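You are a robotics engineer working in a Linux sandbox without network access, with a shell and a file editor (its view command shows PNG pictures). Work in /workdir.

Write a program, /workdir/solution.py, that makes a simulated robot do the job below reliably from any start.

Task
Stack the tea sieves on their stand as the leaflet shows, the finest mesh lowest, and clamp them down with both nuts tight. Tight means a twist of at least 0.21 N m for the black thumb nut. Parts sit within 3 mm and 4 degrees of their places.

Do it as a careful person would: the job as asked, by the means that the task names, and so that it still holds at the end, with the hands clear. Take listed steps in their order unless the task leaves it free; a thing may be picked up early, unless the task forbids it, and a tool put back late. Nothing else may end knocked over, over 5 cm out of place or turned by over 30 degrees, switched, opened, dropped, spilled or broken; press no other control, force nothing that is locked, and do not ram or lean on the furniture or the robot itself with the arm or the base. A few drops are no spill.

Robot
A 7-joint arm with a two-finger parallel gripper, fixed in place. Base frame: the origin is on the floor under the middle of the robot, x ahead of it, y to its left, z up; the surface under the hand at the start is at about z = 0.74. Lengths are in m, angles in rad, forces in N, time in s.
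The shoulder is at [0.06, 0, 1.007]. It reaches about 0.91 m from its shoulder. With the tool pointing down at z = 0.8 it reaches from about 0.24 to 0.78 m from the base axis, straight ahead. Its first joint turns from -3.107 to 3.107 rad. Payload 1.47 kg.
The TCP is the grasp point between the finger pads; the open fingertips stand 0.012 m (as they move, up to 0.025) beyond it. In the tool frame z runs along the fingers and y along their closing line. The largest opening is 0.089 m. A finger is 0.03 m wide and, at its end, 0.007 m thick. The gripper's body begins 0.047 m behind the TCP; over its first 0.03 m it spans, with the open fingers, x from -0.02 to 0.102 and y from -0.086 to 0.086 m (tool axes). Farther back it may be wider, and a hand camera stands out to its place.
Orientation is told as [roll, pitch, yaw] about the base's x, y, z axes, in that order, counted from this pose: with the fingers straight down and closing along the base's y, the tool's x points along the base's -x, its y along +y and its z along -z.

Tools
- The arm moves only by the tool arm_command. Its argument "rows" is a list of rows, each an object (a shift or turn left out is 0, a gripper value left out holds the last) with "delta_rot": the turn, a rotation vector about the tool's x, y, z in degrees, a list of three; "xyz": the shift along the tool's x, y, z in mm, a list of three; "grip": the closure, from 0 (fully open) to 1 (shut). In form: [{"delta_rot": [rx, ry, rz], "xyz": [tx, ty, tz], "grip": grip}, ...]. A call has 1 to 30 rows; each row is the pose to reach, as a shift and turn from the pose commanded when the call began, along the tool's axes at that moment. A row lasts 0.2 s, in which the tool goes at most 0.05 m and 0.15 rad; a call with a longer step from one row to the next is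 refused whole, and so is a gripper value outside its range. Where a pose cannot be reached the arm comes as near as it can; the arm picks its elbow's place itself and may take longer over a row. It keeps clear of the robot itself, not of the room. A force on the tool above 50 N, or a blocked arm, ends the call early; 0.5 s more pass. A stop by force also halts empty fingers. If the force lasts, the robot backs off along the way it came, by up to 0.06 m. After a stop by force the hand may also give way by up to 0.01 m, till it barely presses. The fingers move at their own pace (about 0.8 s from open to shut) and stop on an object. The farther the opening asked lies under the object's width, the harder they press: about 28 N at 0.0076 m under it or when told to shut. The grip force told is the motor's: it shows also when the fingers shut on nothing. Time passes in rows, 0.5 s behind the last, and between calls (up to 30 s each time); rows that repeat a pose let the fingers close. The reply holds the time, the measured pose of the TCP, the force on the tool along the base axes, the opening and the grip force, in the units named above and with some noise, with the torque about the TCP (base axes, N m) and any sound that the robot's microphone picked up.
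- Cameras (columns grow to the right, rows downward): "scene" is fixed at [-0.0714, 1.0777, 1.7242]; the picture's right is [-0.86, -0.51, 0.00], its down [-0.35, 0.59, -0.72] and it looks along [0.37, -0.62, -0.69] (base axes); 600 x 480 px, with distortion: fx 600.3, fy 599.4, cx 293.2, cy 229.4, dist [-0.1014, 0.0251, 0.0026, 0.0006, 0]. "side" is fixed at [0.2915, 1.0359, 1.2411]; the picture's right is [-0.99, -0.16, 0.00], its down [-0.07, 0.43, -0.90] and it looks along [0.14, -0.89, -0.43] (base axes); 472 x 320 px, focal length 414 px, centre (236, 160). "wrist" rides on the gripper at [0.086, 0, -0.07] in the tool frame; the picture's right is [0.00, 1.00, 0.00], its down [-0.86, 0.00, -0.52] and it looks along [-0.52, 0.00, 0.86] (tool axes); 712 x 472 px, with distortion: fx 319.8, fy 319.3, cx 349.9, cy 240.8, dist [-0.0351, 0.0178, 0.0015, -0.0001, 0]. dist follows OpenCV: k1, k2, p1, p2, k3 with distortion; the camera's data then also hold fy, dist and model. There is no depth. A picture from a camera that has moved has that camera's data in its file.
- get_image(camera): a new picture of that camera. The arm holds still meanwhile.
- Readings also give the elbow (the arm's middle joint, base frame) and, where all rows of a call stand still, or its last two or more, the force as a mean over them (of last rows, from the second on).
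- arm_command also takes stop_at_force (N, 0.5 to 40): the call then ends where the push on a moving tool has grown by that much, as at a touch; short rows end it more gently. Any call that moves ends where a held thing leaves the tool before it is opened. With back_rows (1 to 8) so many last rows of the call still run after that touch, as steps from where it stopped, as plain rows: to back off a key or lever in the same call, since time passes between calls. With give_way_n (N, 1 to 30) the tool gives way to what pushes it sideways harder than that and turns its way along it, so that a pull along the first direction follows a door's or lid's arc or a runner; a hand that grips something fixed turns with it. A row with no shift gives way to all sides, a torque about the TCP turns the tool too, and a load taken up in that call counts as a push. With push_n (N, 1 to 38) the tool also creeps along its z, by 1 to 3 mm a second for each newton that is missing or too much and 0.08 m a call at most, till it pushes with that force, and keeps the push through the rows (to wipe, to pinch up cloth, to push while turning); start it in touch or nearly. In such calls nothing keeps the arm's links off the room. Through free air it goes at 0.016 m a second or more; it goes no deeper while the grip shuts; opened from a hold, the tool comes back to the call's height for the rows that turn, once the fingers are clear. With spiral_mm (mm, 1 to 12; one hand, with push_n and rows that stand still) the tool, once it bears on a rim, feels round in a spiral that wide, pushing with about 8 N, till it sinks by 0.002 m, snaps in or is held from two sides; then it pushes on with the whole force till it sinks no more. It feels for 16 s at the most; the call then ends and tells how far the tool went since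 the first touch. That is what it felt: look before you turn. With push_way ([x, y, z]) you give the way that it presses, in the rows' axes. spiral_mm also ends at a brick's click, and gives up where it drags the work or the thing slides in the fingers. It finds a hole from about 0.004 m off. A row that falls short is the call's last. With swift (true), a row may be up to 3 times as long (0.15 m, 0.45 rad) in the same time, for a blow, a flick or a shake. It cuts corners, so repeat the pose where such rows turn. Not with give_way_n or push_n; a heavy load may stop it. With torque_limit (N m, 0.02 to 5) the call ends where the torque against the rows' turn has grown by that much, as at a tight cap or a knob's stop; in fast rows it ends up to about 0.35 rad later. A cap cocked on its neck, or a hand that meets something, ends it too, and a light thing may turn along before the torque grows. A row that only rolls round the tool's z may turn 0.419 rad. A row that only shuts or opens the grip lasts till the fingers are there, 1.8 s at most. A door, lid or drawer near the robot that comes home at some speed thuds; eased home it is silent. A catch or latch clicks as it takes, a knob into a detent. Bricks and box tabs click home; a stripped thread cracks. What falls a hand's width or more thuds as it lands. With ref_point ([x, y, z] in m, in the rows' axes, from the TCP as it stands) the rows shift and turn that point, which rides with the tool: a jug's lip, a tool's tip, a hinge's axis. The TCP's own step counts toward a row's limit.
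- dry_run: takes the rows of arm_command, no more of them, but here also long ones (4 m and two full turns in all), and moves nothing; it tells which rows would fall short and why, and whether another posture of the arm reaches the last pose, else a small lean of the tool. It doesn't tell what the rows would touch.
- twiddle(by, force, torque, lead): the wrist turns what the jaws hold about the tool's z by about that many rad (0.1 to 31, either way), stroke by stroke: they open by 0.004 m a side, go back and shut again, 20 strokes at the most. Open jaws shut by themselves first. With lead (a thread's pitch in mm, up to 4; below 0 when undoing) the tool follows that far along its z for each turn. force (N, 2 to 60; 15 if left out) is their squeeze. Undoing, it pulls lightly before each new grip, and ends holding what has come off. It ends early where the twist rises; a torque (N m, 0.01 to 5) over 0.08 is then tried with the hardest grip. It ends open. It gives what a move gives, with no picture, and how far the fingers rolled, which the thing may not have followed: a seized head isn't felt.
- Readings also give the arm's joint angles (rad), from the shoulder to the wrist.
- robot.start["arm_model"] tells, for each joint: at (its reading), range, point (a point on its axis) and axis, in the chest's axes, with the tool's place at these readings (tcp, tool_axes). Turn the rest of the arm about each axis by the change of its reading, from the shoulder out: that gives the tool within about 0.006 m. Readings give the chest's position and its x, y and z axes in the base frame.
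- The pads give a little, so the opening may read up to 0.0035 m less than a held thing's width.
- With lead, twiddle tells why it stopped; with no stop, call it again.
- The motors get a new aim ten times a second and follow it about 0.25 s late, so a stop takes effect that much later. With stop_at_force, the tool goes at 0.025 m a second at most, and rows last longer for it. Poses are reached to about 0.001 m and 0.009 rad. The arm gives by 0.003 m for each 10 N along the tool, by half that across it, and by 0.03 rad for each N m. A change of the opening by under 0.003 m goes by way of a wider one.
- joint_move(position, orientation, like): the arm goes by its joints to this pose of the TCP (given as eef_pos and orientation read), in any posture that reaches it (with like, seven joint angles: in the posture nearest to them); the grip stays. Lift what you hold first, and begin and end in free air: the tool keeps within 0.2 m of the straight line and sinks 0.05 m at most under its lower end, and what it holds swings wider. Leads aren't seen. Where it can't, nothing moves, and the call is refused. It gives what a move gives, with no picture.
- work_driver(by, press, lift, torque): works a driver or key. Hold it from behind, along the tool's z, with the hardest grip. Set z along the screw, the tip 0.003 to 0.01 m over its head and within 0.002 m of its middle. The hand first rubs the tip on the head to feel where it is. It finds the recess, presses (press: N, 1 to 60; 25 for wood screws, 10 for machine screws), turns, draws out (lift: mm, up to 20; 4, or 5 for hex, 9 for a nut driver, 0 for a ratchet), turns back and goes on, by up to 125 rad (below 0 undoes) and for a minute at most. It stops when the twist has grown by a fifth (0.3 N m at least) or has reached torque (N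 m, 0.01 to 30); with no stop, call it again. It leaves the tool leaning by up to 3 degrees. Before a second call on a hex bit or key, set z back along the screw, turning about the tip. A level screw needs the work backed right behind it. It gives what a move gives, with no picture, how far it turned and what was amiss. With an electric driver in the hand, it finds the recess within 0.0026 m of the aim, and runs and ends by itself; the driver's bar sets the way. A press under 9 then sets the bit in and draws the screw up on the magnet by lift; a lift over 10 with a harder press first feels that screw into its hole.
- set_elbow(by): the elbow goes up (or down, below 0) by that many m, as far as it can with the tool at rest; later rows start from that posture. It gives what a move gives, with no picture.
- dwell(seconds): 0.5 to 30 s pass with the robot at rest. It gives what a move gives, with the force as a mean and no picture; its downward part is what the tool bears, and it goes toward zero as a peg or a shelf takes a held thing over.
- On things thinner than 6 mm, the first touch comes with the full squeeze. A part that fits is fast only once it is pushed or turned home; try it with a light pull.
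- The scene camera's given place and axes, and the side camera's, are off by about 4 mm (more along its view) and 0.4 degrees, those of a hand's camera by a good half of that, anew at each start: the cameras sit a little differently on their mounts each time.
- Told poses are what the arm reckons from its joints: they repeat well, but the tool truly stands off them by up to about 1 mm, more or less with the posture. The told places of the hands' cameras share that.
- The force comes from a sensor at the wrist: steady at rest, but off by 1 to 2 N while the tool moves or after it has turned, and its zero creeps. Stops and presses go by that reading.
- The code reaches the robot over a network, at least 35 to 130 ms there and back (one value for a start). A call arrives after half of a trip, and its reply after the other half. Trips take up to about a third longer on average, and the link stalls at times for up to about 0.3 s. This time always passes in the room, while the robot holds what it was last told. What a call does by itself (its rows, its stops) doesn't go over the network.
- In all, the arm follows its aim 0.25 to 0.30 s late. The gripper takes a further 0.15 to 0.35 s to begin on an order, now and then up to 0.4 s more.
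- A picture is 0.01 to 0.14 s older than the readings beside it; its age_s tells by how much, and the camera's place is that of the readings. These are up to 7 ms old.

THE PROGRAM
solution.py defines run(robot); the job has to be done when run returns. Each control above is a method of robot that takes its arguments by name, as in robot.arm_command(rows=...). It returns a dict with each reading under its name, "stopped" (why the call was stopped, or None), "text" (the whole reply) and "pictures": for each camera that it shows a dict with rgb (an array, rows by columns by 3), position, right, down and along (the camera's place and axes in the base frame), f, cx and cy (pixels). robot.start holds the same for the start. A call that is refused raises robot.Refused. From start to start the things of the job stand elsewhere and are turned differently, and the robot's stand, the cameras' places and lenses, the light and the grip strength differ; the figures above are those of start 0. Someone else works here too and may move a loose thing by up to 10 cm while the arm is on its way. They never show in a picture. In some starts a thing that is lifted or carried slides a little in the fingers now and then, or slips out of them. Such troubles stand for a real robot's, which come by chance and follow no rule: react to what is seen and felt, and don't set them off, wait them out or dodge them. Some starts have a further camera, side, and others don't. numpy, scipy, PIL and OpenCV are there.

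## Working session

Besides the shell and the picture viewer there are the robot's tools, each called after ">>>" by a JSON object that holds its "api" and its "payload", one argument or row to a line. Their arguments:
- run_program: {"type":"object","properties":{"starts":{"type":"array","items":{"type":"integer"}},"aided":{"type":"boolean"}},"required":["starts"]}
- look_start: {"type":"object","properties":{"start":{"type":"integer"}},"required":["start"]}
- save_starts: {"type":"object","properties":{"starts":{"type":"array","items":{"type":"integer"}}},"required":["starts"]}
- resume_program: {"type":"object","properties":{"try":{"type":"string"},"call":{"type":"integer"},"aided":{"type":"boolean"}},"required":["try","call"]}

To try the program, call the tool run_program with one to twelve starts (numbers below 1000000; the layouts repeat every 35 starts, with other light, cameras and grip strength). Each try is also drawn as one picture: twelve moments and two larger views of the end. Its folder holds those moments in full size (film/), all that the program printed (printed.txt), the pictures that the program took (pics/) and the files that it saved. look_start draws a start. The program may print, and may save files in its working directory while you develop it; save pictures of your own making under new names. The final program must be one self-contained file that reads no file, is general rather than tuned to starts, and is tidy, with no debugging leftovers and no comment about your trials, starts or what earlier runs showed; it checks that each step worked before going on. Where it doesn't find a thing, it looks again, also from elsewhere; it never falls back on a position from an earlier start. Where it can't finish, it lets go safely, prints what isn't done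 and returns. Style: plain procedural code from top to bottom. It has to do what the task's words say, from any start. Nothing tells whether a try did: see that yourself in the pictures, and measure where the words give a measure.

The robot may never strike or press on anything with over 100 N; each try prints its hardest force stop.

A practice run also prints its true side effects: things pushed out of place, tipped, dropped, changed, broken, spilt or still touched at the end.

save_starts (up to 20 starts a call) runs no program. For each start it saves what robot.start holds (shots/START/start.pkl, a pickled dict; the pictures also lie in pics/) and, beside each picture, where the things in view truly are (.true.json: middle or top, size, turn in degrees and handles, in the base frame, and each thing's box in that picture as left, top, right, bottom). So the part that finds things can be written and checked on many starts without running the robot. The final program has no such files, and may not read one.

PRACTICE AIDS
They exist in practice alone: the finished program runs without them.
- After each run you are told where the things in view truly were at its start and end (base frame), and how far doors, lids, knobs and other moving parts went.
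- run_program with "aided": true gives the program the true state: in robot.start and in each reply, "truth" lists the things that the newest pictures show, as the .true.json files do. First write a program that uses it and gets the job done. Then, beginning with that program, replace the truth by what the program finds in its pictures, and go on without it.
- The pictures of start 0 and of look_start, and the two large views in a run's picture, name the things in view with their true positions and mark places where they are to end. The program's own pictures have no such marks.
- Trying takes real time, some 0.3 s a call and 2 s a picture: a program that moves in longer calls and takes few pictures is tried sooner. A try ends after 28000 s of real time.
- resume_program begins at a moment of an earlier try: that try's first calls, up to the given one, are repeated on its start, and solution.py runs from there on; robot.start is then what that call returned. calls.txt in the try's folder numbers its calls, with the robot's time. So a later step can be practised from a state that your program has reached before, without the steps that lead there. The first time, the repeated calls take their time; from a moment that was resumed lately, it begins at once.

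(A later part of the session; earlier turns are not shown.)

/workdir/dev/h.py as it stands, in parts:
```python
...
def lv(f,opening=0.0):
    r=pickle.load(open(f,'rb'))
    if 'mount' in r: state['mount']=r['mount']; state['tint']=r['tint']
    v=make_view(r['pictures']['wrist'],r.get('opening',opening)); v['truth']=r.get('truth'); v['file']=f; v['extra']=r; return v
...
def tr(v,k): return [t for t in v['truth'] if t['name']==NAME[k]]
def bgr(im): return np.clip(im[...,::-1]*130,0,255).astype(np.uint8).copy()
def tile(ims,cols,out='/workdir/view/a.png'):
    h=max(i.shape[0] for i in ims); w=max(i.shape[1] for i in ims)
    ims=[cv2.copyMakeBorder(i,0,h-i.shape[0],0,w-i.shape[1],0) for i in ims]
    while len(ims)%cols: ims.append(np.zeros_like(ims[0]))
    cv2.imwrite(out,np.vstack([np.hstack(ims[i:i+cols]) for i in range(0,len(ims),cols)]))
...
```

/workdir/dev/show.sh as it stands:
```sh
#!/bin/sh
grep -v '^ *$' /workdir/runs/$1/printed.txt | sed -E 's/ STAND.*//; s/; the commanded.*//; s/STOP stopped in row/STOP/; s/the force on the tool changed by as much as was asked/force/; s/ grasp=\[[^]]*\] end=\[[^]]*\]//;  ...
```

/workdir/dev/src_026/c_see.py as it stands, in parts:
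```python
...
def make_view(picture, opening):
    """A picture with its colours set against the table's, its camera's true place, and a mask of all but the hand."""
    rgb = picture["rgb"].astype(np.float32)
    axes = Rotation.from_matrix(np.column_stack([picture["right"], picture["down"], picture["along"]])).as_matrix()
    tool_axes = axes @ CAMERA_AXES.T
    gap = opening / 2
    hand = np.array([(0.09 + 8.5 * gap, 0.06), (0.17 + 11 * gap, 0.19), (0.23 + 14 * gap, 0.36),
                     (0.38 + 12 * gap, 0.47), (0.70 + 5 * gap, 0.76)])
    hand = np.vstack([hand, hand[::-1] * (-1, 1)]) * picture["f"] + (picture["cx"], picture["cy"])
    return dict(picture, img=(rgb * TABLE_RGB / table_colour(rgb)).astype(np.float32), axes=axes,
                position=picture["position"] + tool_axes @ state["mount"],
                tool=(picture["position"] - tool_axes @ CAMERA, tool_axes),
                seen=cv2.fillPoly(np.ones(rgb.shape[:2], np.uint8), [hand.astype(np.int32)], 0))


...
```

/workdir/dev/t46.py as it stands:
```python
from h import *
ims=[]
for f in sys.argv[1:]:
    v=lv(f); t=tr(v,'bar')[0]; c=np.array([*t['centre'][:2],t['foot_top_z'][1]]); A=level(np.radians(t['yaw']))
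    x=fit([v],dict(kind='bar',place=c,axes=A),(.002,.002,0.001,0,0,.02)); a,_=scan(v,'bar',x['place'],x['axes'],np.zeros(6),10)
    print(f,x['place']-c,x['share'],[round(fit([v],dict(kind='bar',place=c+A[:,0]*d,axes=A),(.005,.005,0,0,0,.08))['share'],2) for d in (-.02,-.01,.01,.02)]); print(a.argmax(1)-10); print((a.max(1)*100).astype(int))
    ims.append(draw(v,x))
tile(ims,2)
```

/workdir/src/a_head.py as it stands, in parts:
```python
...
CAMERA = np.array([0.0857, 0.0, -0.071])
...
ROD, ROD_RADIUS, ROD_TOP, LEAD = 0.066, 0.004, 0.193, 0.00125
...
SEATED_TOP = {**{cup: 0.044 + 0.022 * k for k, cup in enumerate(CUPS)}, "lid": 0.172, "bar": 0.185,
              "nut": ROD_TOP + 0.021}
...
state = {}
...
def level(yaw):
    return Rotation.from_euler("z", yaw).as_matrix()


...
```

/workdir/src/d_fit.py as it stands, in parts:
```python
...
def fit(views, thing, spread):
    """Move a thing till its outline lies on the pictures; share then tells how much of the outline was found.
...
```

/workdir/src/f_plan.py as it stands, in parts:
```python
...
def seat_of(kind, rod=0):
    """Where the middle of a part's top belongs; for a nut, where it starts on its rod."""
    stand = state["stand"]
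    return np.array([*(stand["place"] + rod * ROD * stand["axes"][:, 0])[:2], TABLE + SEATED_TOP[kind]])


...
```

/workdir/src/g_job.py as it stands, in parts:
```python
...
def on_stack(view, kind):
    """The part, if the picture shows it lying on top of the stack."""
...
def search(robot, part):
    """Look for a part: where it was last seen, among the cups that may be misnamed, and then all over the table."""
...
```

```bash
cd /workdir && grep CURVE runs/030_start24/printed.txt | cut -c1-160; for s in 16 17 18 19 20 21 22 24 25 26; do echo == $s; grep -E "twidd|ROLLED" runs/029_start$s/printed.txt | sed -E 's/^ +//; s/pos=\[[^]]*\]//; s/F=\[[^]]*\]//; s/.lead.: 1.25//; s/.by.: 6.28[0-9]*,//' | paste - - | cut -c1-220; done
```

```text
CURVE 0 tool yaw -90.4 Mz 0.15 w 0.0268 gf 23.9 F [1.7, 1.0, 0.0]  
CURVE 1 tool yaw -92.3 Mz 0.04 w 0.0268 gf 24.4 F [-1.0, -0.9, 0.5]  
CURVE 2 tool yaw -94.1 Mz 0.13 w 0.0268 gf 23.9 F [-1.6, -0.9, 1.2] 146.0 -45.0
CURVE 3 tool yaw -95.6 Mz 0.2 w 0.0268 gf 23.6 F [0.5, 0.7, 0.1]  
CURVE 4 tool yaw -97.4 Mz 0.09 w 0.0268 gf 23.8 F [1.1, 0.8, 0.3]  
CURVE 5 tool yaw -99.3 Mz 0.13 w 0.0268 gf 23.7 F [-0.6, -0.7, 0.9] 141.0 -45.0
CURVE 6 tool yaw -101.0 Mz 0.1 w 0.0268 gf 23.7 F [1.6, 1.0, 0.0]  
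CURVE 7 tool yaw -102.5 Mz 0.08 w 0.0268 gf 23.7 F [-1.7, -1.1, 1.0]  
CURVE 8 tool yaw -104.3 Mz 0.11 w 0.0268 gf 23.4 F [1.2, 0.0, 0.3] 136.0 -45.0
CURVE 9 tool yaw -106.1 Mz 0.15 w 0.0268 gf 24.0 F [-0.9, -0.6, 1.5]  
CURVE 10 tool yaw -109.3 Mz 0.23 w 0.0268 gf 23.8 F [-0.1, 0.9, 0.3]  
CURVE 11 tool yaw -112.8 Mz 0.18 w 0.0268 gf 24.1 F [-0.2, -0.1, 0.6] 128.0 -45.0
CURVE 12 tool yaw -116.3 Mz 0.0 w 0.0268 gf 24.0 F [0.1, -0.4, 0.5]  
CURVE 13 tool yaw -119.7 Mz -0.02 w 0.0268 gf 24.3 F [0.2, -0.4, 0.3]  
CURVE 14 tool yaw -122.6 Mz 0.29 w 0.0272 gf 24.1 F [0.7, -0.1, 0.3] 120.0 -45.0
CURVE 15 tool yaw -126.3 Mz 0.26 w 0.0279 gf 23.6 F [-0.3, -0.9, 0.4]  
CURVE 16 tool yaw -129.8 Mz 0.32 w 0.0289 gf 23.9 F [-0.1, -0.1, 0.5]  
CURVE 17 tool yaw -133.3 Mz 0.31 w 0.0296 gf 23.6 F [-0.4, -0.5, 0.3] 120.0 -45.0
CURVE 18 tool yaw -136.7 Mz 0.32 w 0.03 gf 23.2 F [-0.7, -0.3, 0.4]  
CURVE 19 tool yaw -140.3 Mz 0.32 w 0.0304 gf 24.7 F [-0.3, 0.1, 0.5]  
CURVE 20 tool yaw -143.8 Mz 0.07 w 0.0308 gf 24.3 F [0.4, 0.0, 0.2] 120.0 -45.0
CURVE 21 tool yaw -147.3 Mz 0.17 w 0.0308 gf 24.3 F [-0.3, -0.2, 0.5]  
CURVE 0 tool yaw -89.4 Mz 0.06 w 0.0268 gf 24.0 F [1.0, 0.6, 0.1]  
CURVE 1 tool yaw -91.0 Mz 0.21 w 0.0268 gf 23.9 F [0.2, -0.5, 0.4]  
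CURVE 2 tool yaw -92.7 Mz 0.32 w 0.0272 gf 23.8 F [-0.1, 0.0, 0.2] -31.0 -45.0
CURVE 3 tool yaw -94.3 Mz 0.23 w 0.0272 gf 24.1 F [0.3, -0.2, 0.0]  
CURVE 4 tool yaw -96.2 Mz 0.14 w 0.0272 gf 23.9 F [0.5, -0.3, 0.2]  
CURVE 5 tool yaw -97.8 Mz 0.13 w 0.0272 gf 24.5 F [0.6, -0.3, 0.2] -36.0 -45.0
CURVE 6 tool yaw -99.5 Mz 0.12 w 0.0272 gf 24.3 F [0.6, -0.6, 0.2]  
CURVE 7 tool yaw -101.2 Mz 0.23 w 0.0272 gf 24.0 F [0.4, -0.5, 0.2]  
CURVE 8 tool yaw -102.8 Mz 0.22 w 0.0276 gf 23.9 F [0.4, -0.4, 0.3] -40.0 -45.0
CURVE 9 tool yaw -104.6 Mz 0.18 w 0.0276 gf 23.8 F [1.0, 0.2, 0.0]  
CURVE 10 tool yaw -108.2 Mz 0.28 w 0.0283 gf 23.8 F [-0.9, -0.4, 0.1]  
CURVE 11 tool yaw -111.6 Mz 0.2 w 0.0293 gf 24.2 F [0.4, 0.3, 0.2] -41.0 -45.0
CURVE 12 tool yaw -115.2 Mz 0.24 w 0.0296 gf 24.0 F [0.0, -0.2, 0.1]  
CURVE 13 tool yaw -118.9 Mz 0.14 w 0.03 gf 23.9 F [0.1, -0.1, 0.4]  
CURVE 14 tool yaw -122.3 Mz 0.06 w 0.0304 gf 23.5 F [-0.3, -1.1, 0.1] -42.0 -45.0
CURVE 15 tool yaw -125.7 Mz 0.08 w 0.0308 gf 23.4 F [0.1, -0.3, 0.4]  
CURVE 16 tool yaw -129.2 Mz -0.01 w 0.0308 gf 23.9 F [0.1, -0.2, 0.2]  
CURVE 17 tool yaw -132.5 Mz 0.01 w 0.0308 gf 23.7 F [0.2, -0.4, 0.4] -42.0 -45.0
CURVE 18 tool yaw -136.0 Mz -0.06 w 0.0308 gf 23.6 F [0.4, -0.4, 0.5]  
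CURVE 19 tool yaw -139.6 Mz 0.11 w 0.0304 gf 24.4 F [-0.4, 0.1, 0.6]  
CURVE 20 tool yaw -143.0 Mz 0.04 w 0.0304 gf 24.2 F [0.1, -0.2, 0.6] -42.0 -45.0
CURVE 21 tool yaw -146.7 Mz 0.0 w 0.03 gf 24.0 F [-0.2, 0.1, 0.5]  
== 16
ROLLED 6.283 3	#253 t=460.4 twidd 0 { 'torque': 0.25, }  w=0.0408  Mz=0.010 j7=2.335  
ROLLED 0.82 2	#254 t=485.2 twidd 0 { 'torque': 0.25, }  w=0.0408  Mz=0.010 j7=-0.824 STOP the twist at the wrist rose to the torque asked for 
ROLLED 3.421 4	#257 t=516.4 twidd 0 { 'torque': 0.25, }  w=0.0408  Mz=0.000 j7=-0.831 STOP the twist at the wrist rose to the torque asked for 
ROLLED 0.279 2	#260 t=533.3 twidd 0 { 'torque': 0.5, }  w=0.0411  Mz=-0.010 j7=-0.429 STOP the twist at the wrist rose to the torque asked for 
ROLLED 1.553 2	#263 t=556.8 twidd 0 { 'torque': 0.5, }  w=0.0432  Mz=-0.010 j7=0.051 STOP the twist at the wrist rose to the torque asked for 
ROLLED 0.367 2	#266 t=574.1 twidd 0 { 'torque': 0.55, }  w=0.0460  Mz=0.010 j7=-0.328 STOP the twist at the wrist rose to the torque asked for 
ROLLED 4.014 5	#269 t=616.6 twidd 0 { 'torque': 0.55, }  w=0.0445  Mz=-0.010 j7=0.29 STOP the twist at the wrist rose to the torque asked for 
== 17
ROLLED 4.677 4	#304 t=584.1 twidd 0 { 'torque': 0.25, }  w=0.0406  Mz=0.000 j7=0.323 STOP the twist at the wrist rose to the torque asked for 
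ROLLED 2.793 3	#307 t=616.0 twidd 0 { 'torque': 0.25, }  w=0.0406  Mz=0.000 j7=1.038 STOP it turns too hard, or the strokes slip, at about 0.24 N m 
ROLLED 0.017 2	#308 t=629.0 twidd 0 { 'torque': 0.25, }  w=0.0406  Mz=0.000 j7=1.122 STOP the twist at the wrist rose to the torque asked for 
ROLLED 0.017 2	#311 t=648.6 twidd 0 { 'torque': 0.5, }  w=0.0413  Mz=0.000 j7=-0.572 STOP the twist at the wrist rose to the torque asked for 
ROLLED 1.361 2	#314 t=671.7 twidd 0 { 'torque': 0.5, }  w=0.0432  Mz=0.000 j7=-0.284 STOP the twist at the wrist rose to the torque asked for 
ROLLED 0.175 2	#317 t=689.0 twidd 0 { 'torque': 0.55, }  w=0.0442  Mz=0.000 j7=-0.447 STOP the twist at the wrist rose to the torque asked for 
ROLLED 0.506 2	#320 t=706.1 twidd 0 { 'torque': 0.55, }  w=0.0464  Mz=-0.010 j7=-1.318 STOP the twist at the wrist rose to the torque asked for 
== 18
ROLLED 4.677 4	#268 t=513.7 twidd 0 { 'torque': 0.25, }  w=0.0407  Mz=0.010 j7=-0.756 STOP the twist at the wrist rose to the torque asked for 
ROLLED 3.526 4	#271 t=543.3 twidd 0 { 'torque': 0.25, }  w=0.0407  Mz=0.010 j7=0.016 STOP the twist at the wrist rose to the torque asked for 
ROLLED 0.157 2	#274 t=560.6 twidd 0 { 'torque': 0.5, }  w=0.0420  Mz=0.000 j7=-0.473 STOP the twist at the wrist rose to the torque asked for 
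ROLLED 1.082 3	#277 t=580.4 twidd 0 { 'torque': 0.5, }  w=0.0440  Mz=0.010 j7=0.333 STOP the twist at the wrist rose to the torque asked for 
ROLLED 0.332 2	#280 t=598.9 twidd 0 { 'torque': 0.55, }  w=0.0451  Mz=0.000 j7=-0.279 STOP the twist at the wrist rose to the torque asked for 
ROLLED 0.017 2	#283 t=616.0 twidd 0 { 'torque': 0.55, }  w=0.0411  Mz=0.000 j7=-0.712 STOP the twist at the wrist rose to the torque asked for 
== 19
ROLLED 4.66 4	#339 t=625.1 twidd 0 { 'torque': 0.25, }  w=0.0408  Mz=0.000 j7=0.251 STOP the twist at the wrist rose to the torque asked for 
ROLLED 3.526 4	#342 t=656.7 twidd 0 { 'torque': 0.25, }  w=0.0411  Mz=-0.010 j7=0.049 STOP the twist at the wrist rose to the torque asked for 
ROLLED 0.017 2	#345 t=674.4 twidd 0 { 'torque': 0.5, }  w=0.0411  Mz=0.000 j7=-0.492 STOP the twist at the wrist rose to the torque asked for 
ROLLED 4.555 6	#348 t=717.5 twidd 0 { 'torque': 0.5, }  w=0.0441  Mz=0.000 j7=-0.393 STOP the twist at the wrist rose to the torque asked for 
ROLLED 0.175 2	#351 t=734.6 twidd 0 { 'torque': 0.55, }  w=0.0453  Mz=0.000 j7=-0.342 STOP the twist at the wrist rose to the torque asked for 
ROLLED 0.349 2	#354 t=751.4 twidd 0 { 'torque': 0.55, }  w=0.0453  Mz=-0.010 j7=-0.375 STOP the twist at the wrist rose to the torque asked for 
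== 20
ROLLED 4.66 4	#267 t=500.6 twidd 0 { 'torque': 0.25, }  w=0.0406  Mz=0.000 j7=0.305 STOP the twist at the wrist rose to the torque asked for 
ROLLED 3.543 4	#270 t=532.9 twidd 0 { 'torque': 0.25, }  w=0.0406  Mz=0.000 j7=0.134 STOP the twist at the wrist rose to the torque asked for 
ROLLED 0.017 2	#273 t=550.2 twidd 0 { 'torque': 0.5, }  w=0.0406  Mz=0.000 j7=-0.565 STOP the twist at the wrist rose to the torque asked for 
ROLLED 4.538 7	#276 t=603.7 twidd 0 { 'torque': 0.5, }  w=0.0419  Mz=0.010 j7=-2.454 STOP the twist at the wrist rose to the torque asked for 
ROLLED 0.192 2	#279 t=622.1 twidd 0 { 'torque': 0.55, }  w=0.0442  Mz=0.000 j7=-0.475 STOP the twist at the wrist rose to the torque asked for 
ROLLED 0.367 2	#282 t=639.0 twidd 0 { 'torque': 0.55, }  w=0.0461  Mz=0.000 j7=-0.367 STOP the twist at the wrist rose to the torque asked for 
== 21
ROLLED 4.677 4	#271 t=515.0 twidd 0 { 'torque': 0.25, }  w=0.0408  Mz=-0.010 j7=0.391 STOP the twist at the wrist rose to the torque asked for 
ROLLED 2.793 3	#274 t=547.0 twidd 0 { 'torque': 0.25, }  w=0.0408  Mz=-0.010 j7=1.058 STOP the twist at the wrist rose to the torque asked for 
ROLLED 0.262 2	#277 t=566.6 twidd 0 { 'torque': 0.5, }  w=0.0428  Mz=0.000 j7=-0.291 STOP the twist at the wrist rose to the torque asked for 
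ROLLED 0.803 2	#280 t=587.2 twidd 0 { 'torque': 0.5, }  w=0.0452  Mz=0.000 j7=-1.0 STOP the twist at the wrist rose to the torque asked for 
ROLLED 0.611 2	#283 t=606.7 twidd 0 { 'torque': 0.55, }  w=0.0460  Mz=0.000 j7=-1.162 STOP the twist at the wrist rose to the torque asked for 
ROLLED 0.681 2	#286 t=626.7 twidd 0 { 'torque': 0.55, }  w=0.0460  Mz=0.000 j7=-1.108 STOP the twist at the wrist rose to the torque asked for 
== 22
ROLLED 4.625 4	#269 t=530.6 twidd 0 { 'torque': 0.25, }  w=0.0407  Mz=0.000 j7=0.457 STOP the twist at the wrist rose to the torque asked for 
ROLLED 3.508 4	#272 t=560.9 twidd 0 { 'torque': 0.25, }  w=0.0407  Mz=0.010 j7=0.096 STOP the twist at the wrist rose to the torque asked for 
ROLLED 0.157 2	#275 t=578.6 twidd 0 { 'torque': 0.5, }  w=0.0431  Mz=0.000 j7=-0.316 STOP the twist at the wrist rose to the torque asked for 
ROLLED 4.555 5	#278 t=619.4 twidd 0 { 'torque': 0.5, }  w=0.0440  Mz=-0.010 j7=-0.293 STOP the twist at the wrist rose to the torque asked for 
ROLLED 0.349 2	#281 t=636.9 twidd 0 { 'torque': 0.55, }  w=0.0460  Mz=0.010 j7=-0.182 STOP the twist at the wrist rose to the torque asked for 
ROLLED 0.349 2	#284 t=653.5 twidd 0 { 'torque': 0.55, }  w=0.0460  Mz=0.000 j7=-0.29 STOP the twist at the wrist rose to the torque asked for 
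== 24
ROLLED 4.695 4	#282 t=550.5 twidd 0 { 'torque': 0.25, }  w=0.0412  Mz=0.000 j7=0.325 STOP the twist at the wrist rose to the torque asked for 
ROLLED 2.793 3	#285 t=579.7 twidd 0 { 'torque': 0.25, }  w=0.0412  Mz=0.000 j7=0.822 STOP it turns too hard, or the strokes slip, at about 0.23 N m 
ROLLED 0.017 2	#286 t=592.5 twidd 0 { 'torque': 0.25, }  w=0.0412  Mz=0.010 j7=1.115 STOP the twist at the wrist rose to the torque asked for 
ROLLED 0.175 2	#289 t=611.2 twidd 0 { 'torque': 0.5, }  w=0.0412  Mz=0.000 j7=-0.497 STOP the twist at the wrist rose to the torque asked for 
ROLLED 6.283 5	#292 t=647.7 twidd 0 { 'torque': 0.5, }  w=0.0436  Mz=0.000 j7=1.312  
ROLLED 6.283 8	#293 t=707.0 twidd 0 { 'torque': 0.5, }  w=0.0456  Mz=-0.010 j7=1.433  
ROLLED 6.283 6	#296 t=755.4 twidd 0 { 'torque': 0.5, }  w=0.0456  Mz=0.000 j7=2.461  
ROLLED 6.283 6	#297 t=803.7 twidd 0 { 'torque': 0.5, }  w=0.0445  Mz=-0.010 j7=2.618  
ROLLED 0.332 2	#301 t=827.0 twidd 0 { 'torque': 0.55, }  w=0.0452  Mz=0.000 j7=-0.354 STOP the twist at the wrist rose to the torque asked for 
ROLLED 6.283 3	#304 t=855.1 twidd 0 { 'torque': 0.55, }  w=0.0456  Mz=0.000 j7=2.337  
ROLLED 6.283 5	#305 t=898.5 twidd 0 { 'torque': 0.55, }  w=0.0452  Mz=0.000 j7=1.984  
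ROLLED 3.997 4	#308 t=937.6 twidd 0 { 'torque': 0.55, }  w=0.0452  Mz=-0.010 j7=-0.08 STOP the twist at the wrist rose to the torque asked for 
== 25
ROLLED 4.712 4	#268 t=511.9 twidd 0 { 'torque': 0.25, }  w=0.0408  Mz=0.050 j7=0.45 STOP the twist at the wrist rose to the torque asked for 
ROLLED 2.251 3	#271 t=543.8 twidd 0 { 'torque': 0.25, }  w=0.0408  Mz=0.030 j7=0.654 STOP it turns too hard, or the strokes slip, at about 0.24 N m 
ROLLED 0.017 2	#272 t=556.8 twidd 0 { 'torque': 0.25, }  w=0.0411  Mz=0.020 j7=0.984 STOP the twist at the wrist rose to the torque asked for 
ROLLED 0.175 2	#275 t=575.3 twidd 0 { 'torque': 0.5, }  w=0.0428  Mz=0.020 j7=-0.389 STOP the twist at the wrist rose to the torque asked for 
ROLLED 2.059 3	#278 t=600.4 twidd 0 { 'torque': 0.5, }  w=0.0452  Mz=0.020 j7=1.592 STOP the twist at the wrist rose to the torque asked for 
ROLLED 0.367 2	#281 t=621.5 twidd 0 { 'torque': 0.55, }  w=0.0459  Mz=0.020 j7=-0.202 STOP the twist at the wrist rose to the torque asked for 
ROLLED 0.192 2	#284 t=638.0 twidd 0 { 'torque': 0.55, }  w=0.0439  Mz=0.000 j7=-0.494 STOP the twist at the wrist rose to the torque asked for 
== 26
ROLLED 4.433 4	#283 t=551.2 twidd 0 { 'torque': 0.25, }  w=0.0408  Mz=0.010 j7=0.211 STOP the twist at the wrist rose to the torque asked for 
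ROLLED 3.683 5	#286 t=588.9 twidd 0 { 'torque': 0.25, }  w=0.0412  Mz=0.010 j7=0.251 STOP the twist at the wrist rose to the torque asked for 
ROLLED 0.454 2	#289 t=609.1 twidd 0 { 'torque': 0.5, }  w=0.0424  Mz=-0.010 j7=-1.07 STOP the twist at the wrist rose to the torque asked for 
ROLLED 0.471 2	#292 t=627.8 twidd 0 { 'torque': 0.5, }  w=0.0412  Mz=0.020 j7=-0.117 STOP the twist at the wrist rose to the torque asked for 
ROLLED 0.698 2	#295 t=647.4 twidd 0 { 'torque': 0.55, }  w=0.0460  Mz=0.000 j7=-1.007 STOP the twist at the wrist rose to the torque asked for 
ROLLED 0.541 2	#298 t=666.0 twidd 0 { 'torque': 0.55, }  w=0.0460  Mz=0.000 j7=-1.136 STOP the twist at the wrist rose to the torque asked for 
```

```bash
cd /workdir/dev && python t46.py ../runs/029_start3/v219.pkl ../runs/029_start23/v171.pkl ../runs/029_start21/v1*.pkl 2>/dev/null | head -12; python t46.py ../runs/029_start3/v219.pkl ../runs/029_start23/v171.pkl >/dev/null; grep -h "< in_hand" ../runs/029*/printed.txt | sed -E 's/.*<in_hand//; s/.*< in_hand <([a-z ]+) \[.*sh=([-0-9.]+)>.*/\1 \2/' | sort -k2 -n | awk '{print}' | head -40 | tr '\n' ';'
```

```text
../runs/029_start3/v219.pkl [-0.0001  0.0003  0.0002] 0.5185185185185185 [0.41, 0.5, 0.52, 0.3]
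[ -5 -10 -10 -10 -10 -10 -10 -10 -10 -10  10 -10 -10  10  10   8   0   0   0  10  10  -2   0   0   0   0   1   0   0   0   0   1   0   0   0   0   0   0   0   0   0   0   5   3   2   6   2 -10 -10
 -10   3   4  10   7]
[10  7  6  4  3  8  7  6  3  2 -1 -1  0 -1  8  4 62 60 62 56 39 37 56 57 56 57 33 33 22 26 33 36 41 41 49 54 57 62 65 68 66 66 24 35 45 11 33 19 16 11 15 15  8  4]
../runs/029_start23/v171.pkl [-0.      0.0004 -0.0008] 1.0 [0.87, 1.0, 0.84, 0.68]
[ 0  0  0 -1 -1 -1 -1  0 -1 -1 -1 -1 -1 -1  0  0  0  0  0  0  0  0  0  0  0  0  0  0  0  0  0 -1 -1  0  0  0  0  0  0  1  0 -1  0  0 -1 -2 -2 -1 -2 -2 -1 -1  0  0  0]
[ 93  92  90  93  97  99 103 102  95  87  76  76  77  70  61  63  60  59  60  62  63  66  72  70  71  73  73  75  56  60  67  68  68  71  71  70  64  58  56  45  35  41  47  47  49  48  53  60  70
  78  85  87  90  91  90]
../runs/029_start21/v101.pkl [-0.0015  0.0002  0.0004] 1.0 [0.7, 1.0, 1.0, 0.69]
[ 0  0  0  0  0  0  0  0  0  0  0  0  0  1  0  0  0  0  0  0  0  0  0  0  0  0  0  0  0  0  0  0  1  1  0  1  0  0  0  0  0  0  0  0  0  0  0  0  0  0  0  0  0  0  0  0  0  0  0  0  0  0  0  0  0  0
  0  0  0  0  0  0  0  0  0  0  0  0  0  0  0  0  0  0 -2 -1 -1 -1 -1 -1  0  0 -1 -1 -1 -2 -1 -1 -1 -1 -2 -1 -1  0 -1 -1 -1 -1]
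[ 68  75  76  76  78  81  82  82  82  75  88  91  95  96  98  96  89  91  89  88  90  91  90  92  92  88  93  89  90  92  95  94  97 101  98 101  93  93  95  88  92  86  65  68  66  65  63  61  59
bar -1.00;bar -1.00;bar -1.00;bar -1.00;bar -1.00;bar -1.00;bar -1.00;bar -1.00;lid -1.00;nut -1.00;nut -1.00;nut -1.00;nut -1.00;nut -1.00;nut -1.00;nut -1.00;nut -1.00;nut -1.00;nut -1.00;nut -1.00;nut -1.00;nut -1.00;nut -1.00;nut -1.00;nut -1.00;nut -1.00;nut -1.00;nut -1.00;nut -1.00;bar on its side -1.00;bar upside down -1.00;lid 0.57;bar 0.62;bar 0.65;bar 0.65;bar 0.68;bar 0.68;bar 0.69;bar 0.72;bar 0.74;
```

View /workdir/view/a.png

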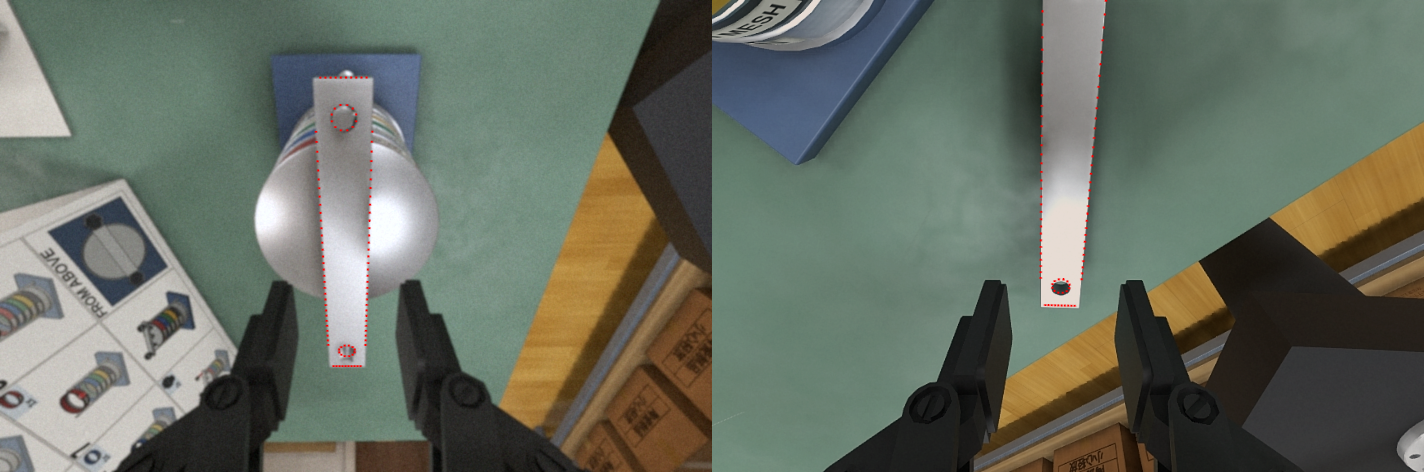

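```bash
cd /workdir/dev && grep -h -B3 "in_hand <lid.*sh=-1.00" ../runs/029*/printed.txt | cut -c1-220; cat > t47.py <<'EOF'
from h import *
import re
rows=[]
for d in sorted(glob.glob('../runs/029_start*')):
    G=None; last=None; line=[]
    for l in open(d+'/printed.txt'):
        m=re.search(r'#(\d+) image',l)
        if m: last=f'{d}/v{int(m[1]):03d}.pkl'
        m=re.search(r'< gauge_stand True <stand \[([^\]]*)\] yaw=([-\d.]+)',l)
        if m: G=dict(kind='stand',place=np.array([float(x) for x in m[1].split()]),axes=level(np.radians(float(m[2]))))
        m=re.search(r'< on_stack <(\w+) ',l)
        if m and m[1]!='bar':
            k=m[1]; v=lv(last); state['stand']=G; state['done']=[]; state['nuts']={}; state['stack']=min(SEATED_TOP[k],.172)
            t=on_stack(v,k)
            if not t: continue
            flat=fit([v],dict(t,axes=level(0)),(0.001,0.001,0.002,0,0,0))
            fix=fit([v],dict(t,place=seat_of(k),axes=level(0)),(0.002,0.002,0,0,0,0))
            s=fit([v],G,(0.002,0.002,0,0,0,0.015))
            s2=fit([v],G,(0.002,0.002,0.001,0.004,0.004,0.015)); s2p=s2['place']+s2['axes'][:,2]*(SEATED_TOP[k]-ROD_TOP)
            S=np.array(tr(v,'stand')[0]['centre']); T=np.array(tr(v,k)[0]['centre']); R=v['tool'][1]
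            tru=((T-S)*[1,1,0])
            e=[((a-b)*[1,1,0]-tru)@R*1000 for a in (flat['place'],fix['place']) for b in (s['place'],G['place'],s2p)]
            rows.append(np.concatenate([x[:2] for x in e])); line.append(rows[-1])
    print(d[-7:],np.round(np.mean(line,0),1))
rows=np.array(rows); print('flat-track, flat-gauge, flat-track6, fix-track, fix-gauge, fix-track6'); print('mean',np.round(rows.mean(0),2)); print('rms ',np.round(np.sqrt((rows**2).mean(0)),2)); print('max ',np.round(np.abs(rows).max(0),2))
EOF
python t47.py
```

```text
  > carry  <plan lid pinch=[0 0 0] grasp=[0.1074 0.5623 0.7765 1.7328] end=[0.293  0.247  0.8185 1.5843] seat=True cost=0.46>
    #156 t=267.2 arm_c 26  pos=[0.2928 0.2469 0.8185] w=0.0200 F=[-0.3  0.1 -0.9] Mz=0.000 j7=1.63  
    #157 image
    < in_hand <lid [0.     0.     0.0125] yaw=0.0 tilt=0.0 sh=-1.00> world=[0.2927 0.247  0.8058] TRUE [[0.293, 0.246, 0.794] yaw=-73.0 tilt=0] STAND [[0.414, 0.371, 0.836] yaw=-44.0 tilt=0] cpu=0.0
start16 [ 0.2  0.4 -0.3 -0.1  0.1  0.2  0.1  0.2 -0.4 -0.3  0.1  0. ]
start17 [-0.3 -0.   0.2  0.  -0.2 -0.  -0.1  0.1  0.4  0.2  0.   0.1]
start18 [-0.4  0.1 -1.  -0.7 -0.4 -0.1 -0.6 -0.1 -1.2 -1.  -0.6 -0.3]
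start19 [-0.3  0.2  0.1 -0.2 -0.2 -0.1 -0.4 -0.1  0.  -0.4 -0.3 -0.3]
start20 [-0.2  0.2 -0.8  0.7 -0.2  0.3 -0.4  0.4 -1.   0.8 -0.4  0.4]
start21 [-0.7 -0.3  0.1 -0.2 -0.4 -0.3 -0.7 -0.1  0.1 -0.  -0.4 -0. ]
start22 [-0.6 -0.3 -0.3 -0.3 -0.4 -0.3 -0.5 -0.2 -0.3 -0.2 -0.4 -0.2]
start23 [-0.1 -0.5  0.1 -0.3 -0.1 -0.5 -0.  -0.3  0.3 -0.1  0.1 -0.2]
start24 [-0.5  0.4  0.3  0.1 -0.3  0.2 -0.6  0.2  0.2 -0.1 -0.4  0. ]
start25 [-0.1 -0.4  0.4  0.1 -0.3 -0.4 -0.3 -0.   0.2  0.5 -0.5 -0. ]
start26 [ 0.1  0.7 -0.2 -0.   0.2  0.5  0.1  0.4 -0.2 -0.3  0.1  0.2]
_start3 [-0.2  0.3 -0.4 -0.7 -0.2  0.1 -0.5  0.  -0.7 -0.9 -0.5 -0.1]
flat-track, flat-gauge, flat-track6, fix-track, fix-gauge, fix-track6
mean [-0.25  0.06 -0.13 -0.14 -0.2  -0.03 -0.32  0.05 -0.2  -0.15 -0.27 -0.04]
rms  [0.64 0.65 0.75 0.64 0.54 0.54 0.64 0.57 0.76 0.75 0.54 0.48]
max  [1.89 2.28 1.78 2.3  1.51 1.51 1.8  1.67 1.42 1.69 1.42 1.14]
```

```bash
cd /workdir && cp -r src dev/src_029 && python - <<'EOF'
import re
def sub(f,a,b):
    s=open(f).read(); assert s.count(a)==1,(f,a,s.count(a)); open(f,'w').write(s.replace(a,b))
sub('src/c_see.py','''    hand = np.array([(0.09 + 8.5 * gap, 0.06), (0.17 + 11 * gap, 0.19), (0.23 + 14 * gap, 0.36),
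                     (0.38 + 12 * gap, 0.47), (0.70 + 5 * gap, 0.76)])
    hand = np.vstack([hand, hand[::-1] * (-1, 1)]) * picture["f"] + (picture["cx"], picture["cy"])
''','''    finger = np.array([(0.09 + 8.5 * gap, 0.06), (0.17 + 11 * gap, 0.19), (0.23 + 14 * gap, 0.36), (0.38 + 12 * gap, 0.47),
                       (0.70 + 5 * gap, 0.76), (7 * gap - 0.03, 0.76), (7 * gap - 0.03, 0.06)])
    seen = np.ones(rgb.shape[:2], np.uint8)
    for side in (-1, 1):
        cv2.fillPoly(seen, [np.int32(finger * (side, 1) * picture["f"] + (picture["cx"], picture["cy"]))], 0)
''')
sub('src/c_see.py','''axes=axes,
                position=picture["position"] + tool_axes @ state["mount"],
                tool=(picture["position"] - tool_axes @ CAMERA, tool_axes),
                seen=cv2.fillPoly(np.ones(rgb.shape[:2], np.uint8), [hand.astype(np.int32)], 0))''','''axes=axes, seen=seen,
                position=picture["position"] + tool_axes @ state["mount"],
                tool=(picture["position"] - tool_axes @ CAMERA, tool_axes))''')
EOF
cd dev && cat > t48.py <<'EOF'
from h import *
ims=[]
for f in sys.argv[1:]:
    v=lv(f); im=bgr(v['img']); c,_=cv2.findContours(1-v['seen'],cv2.RETR_LIST,cv2.CHAIN_APPROX_SIMPLE); cv2.drawContours(im,c,-1,(0,0,255),1); ims.append(im)
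tile(ims,2)
EOF
python t48.py ../runs/029_start3/v219.pkl ../runs/029_start23/v176.pkl ../runs/029_start19/v068.pkl ../runs/029_start19/v152.pkl
```

```text
(no output)
```

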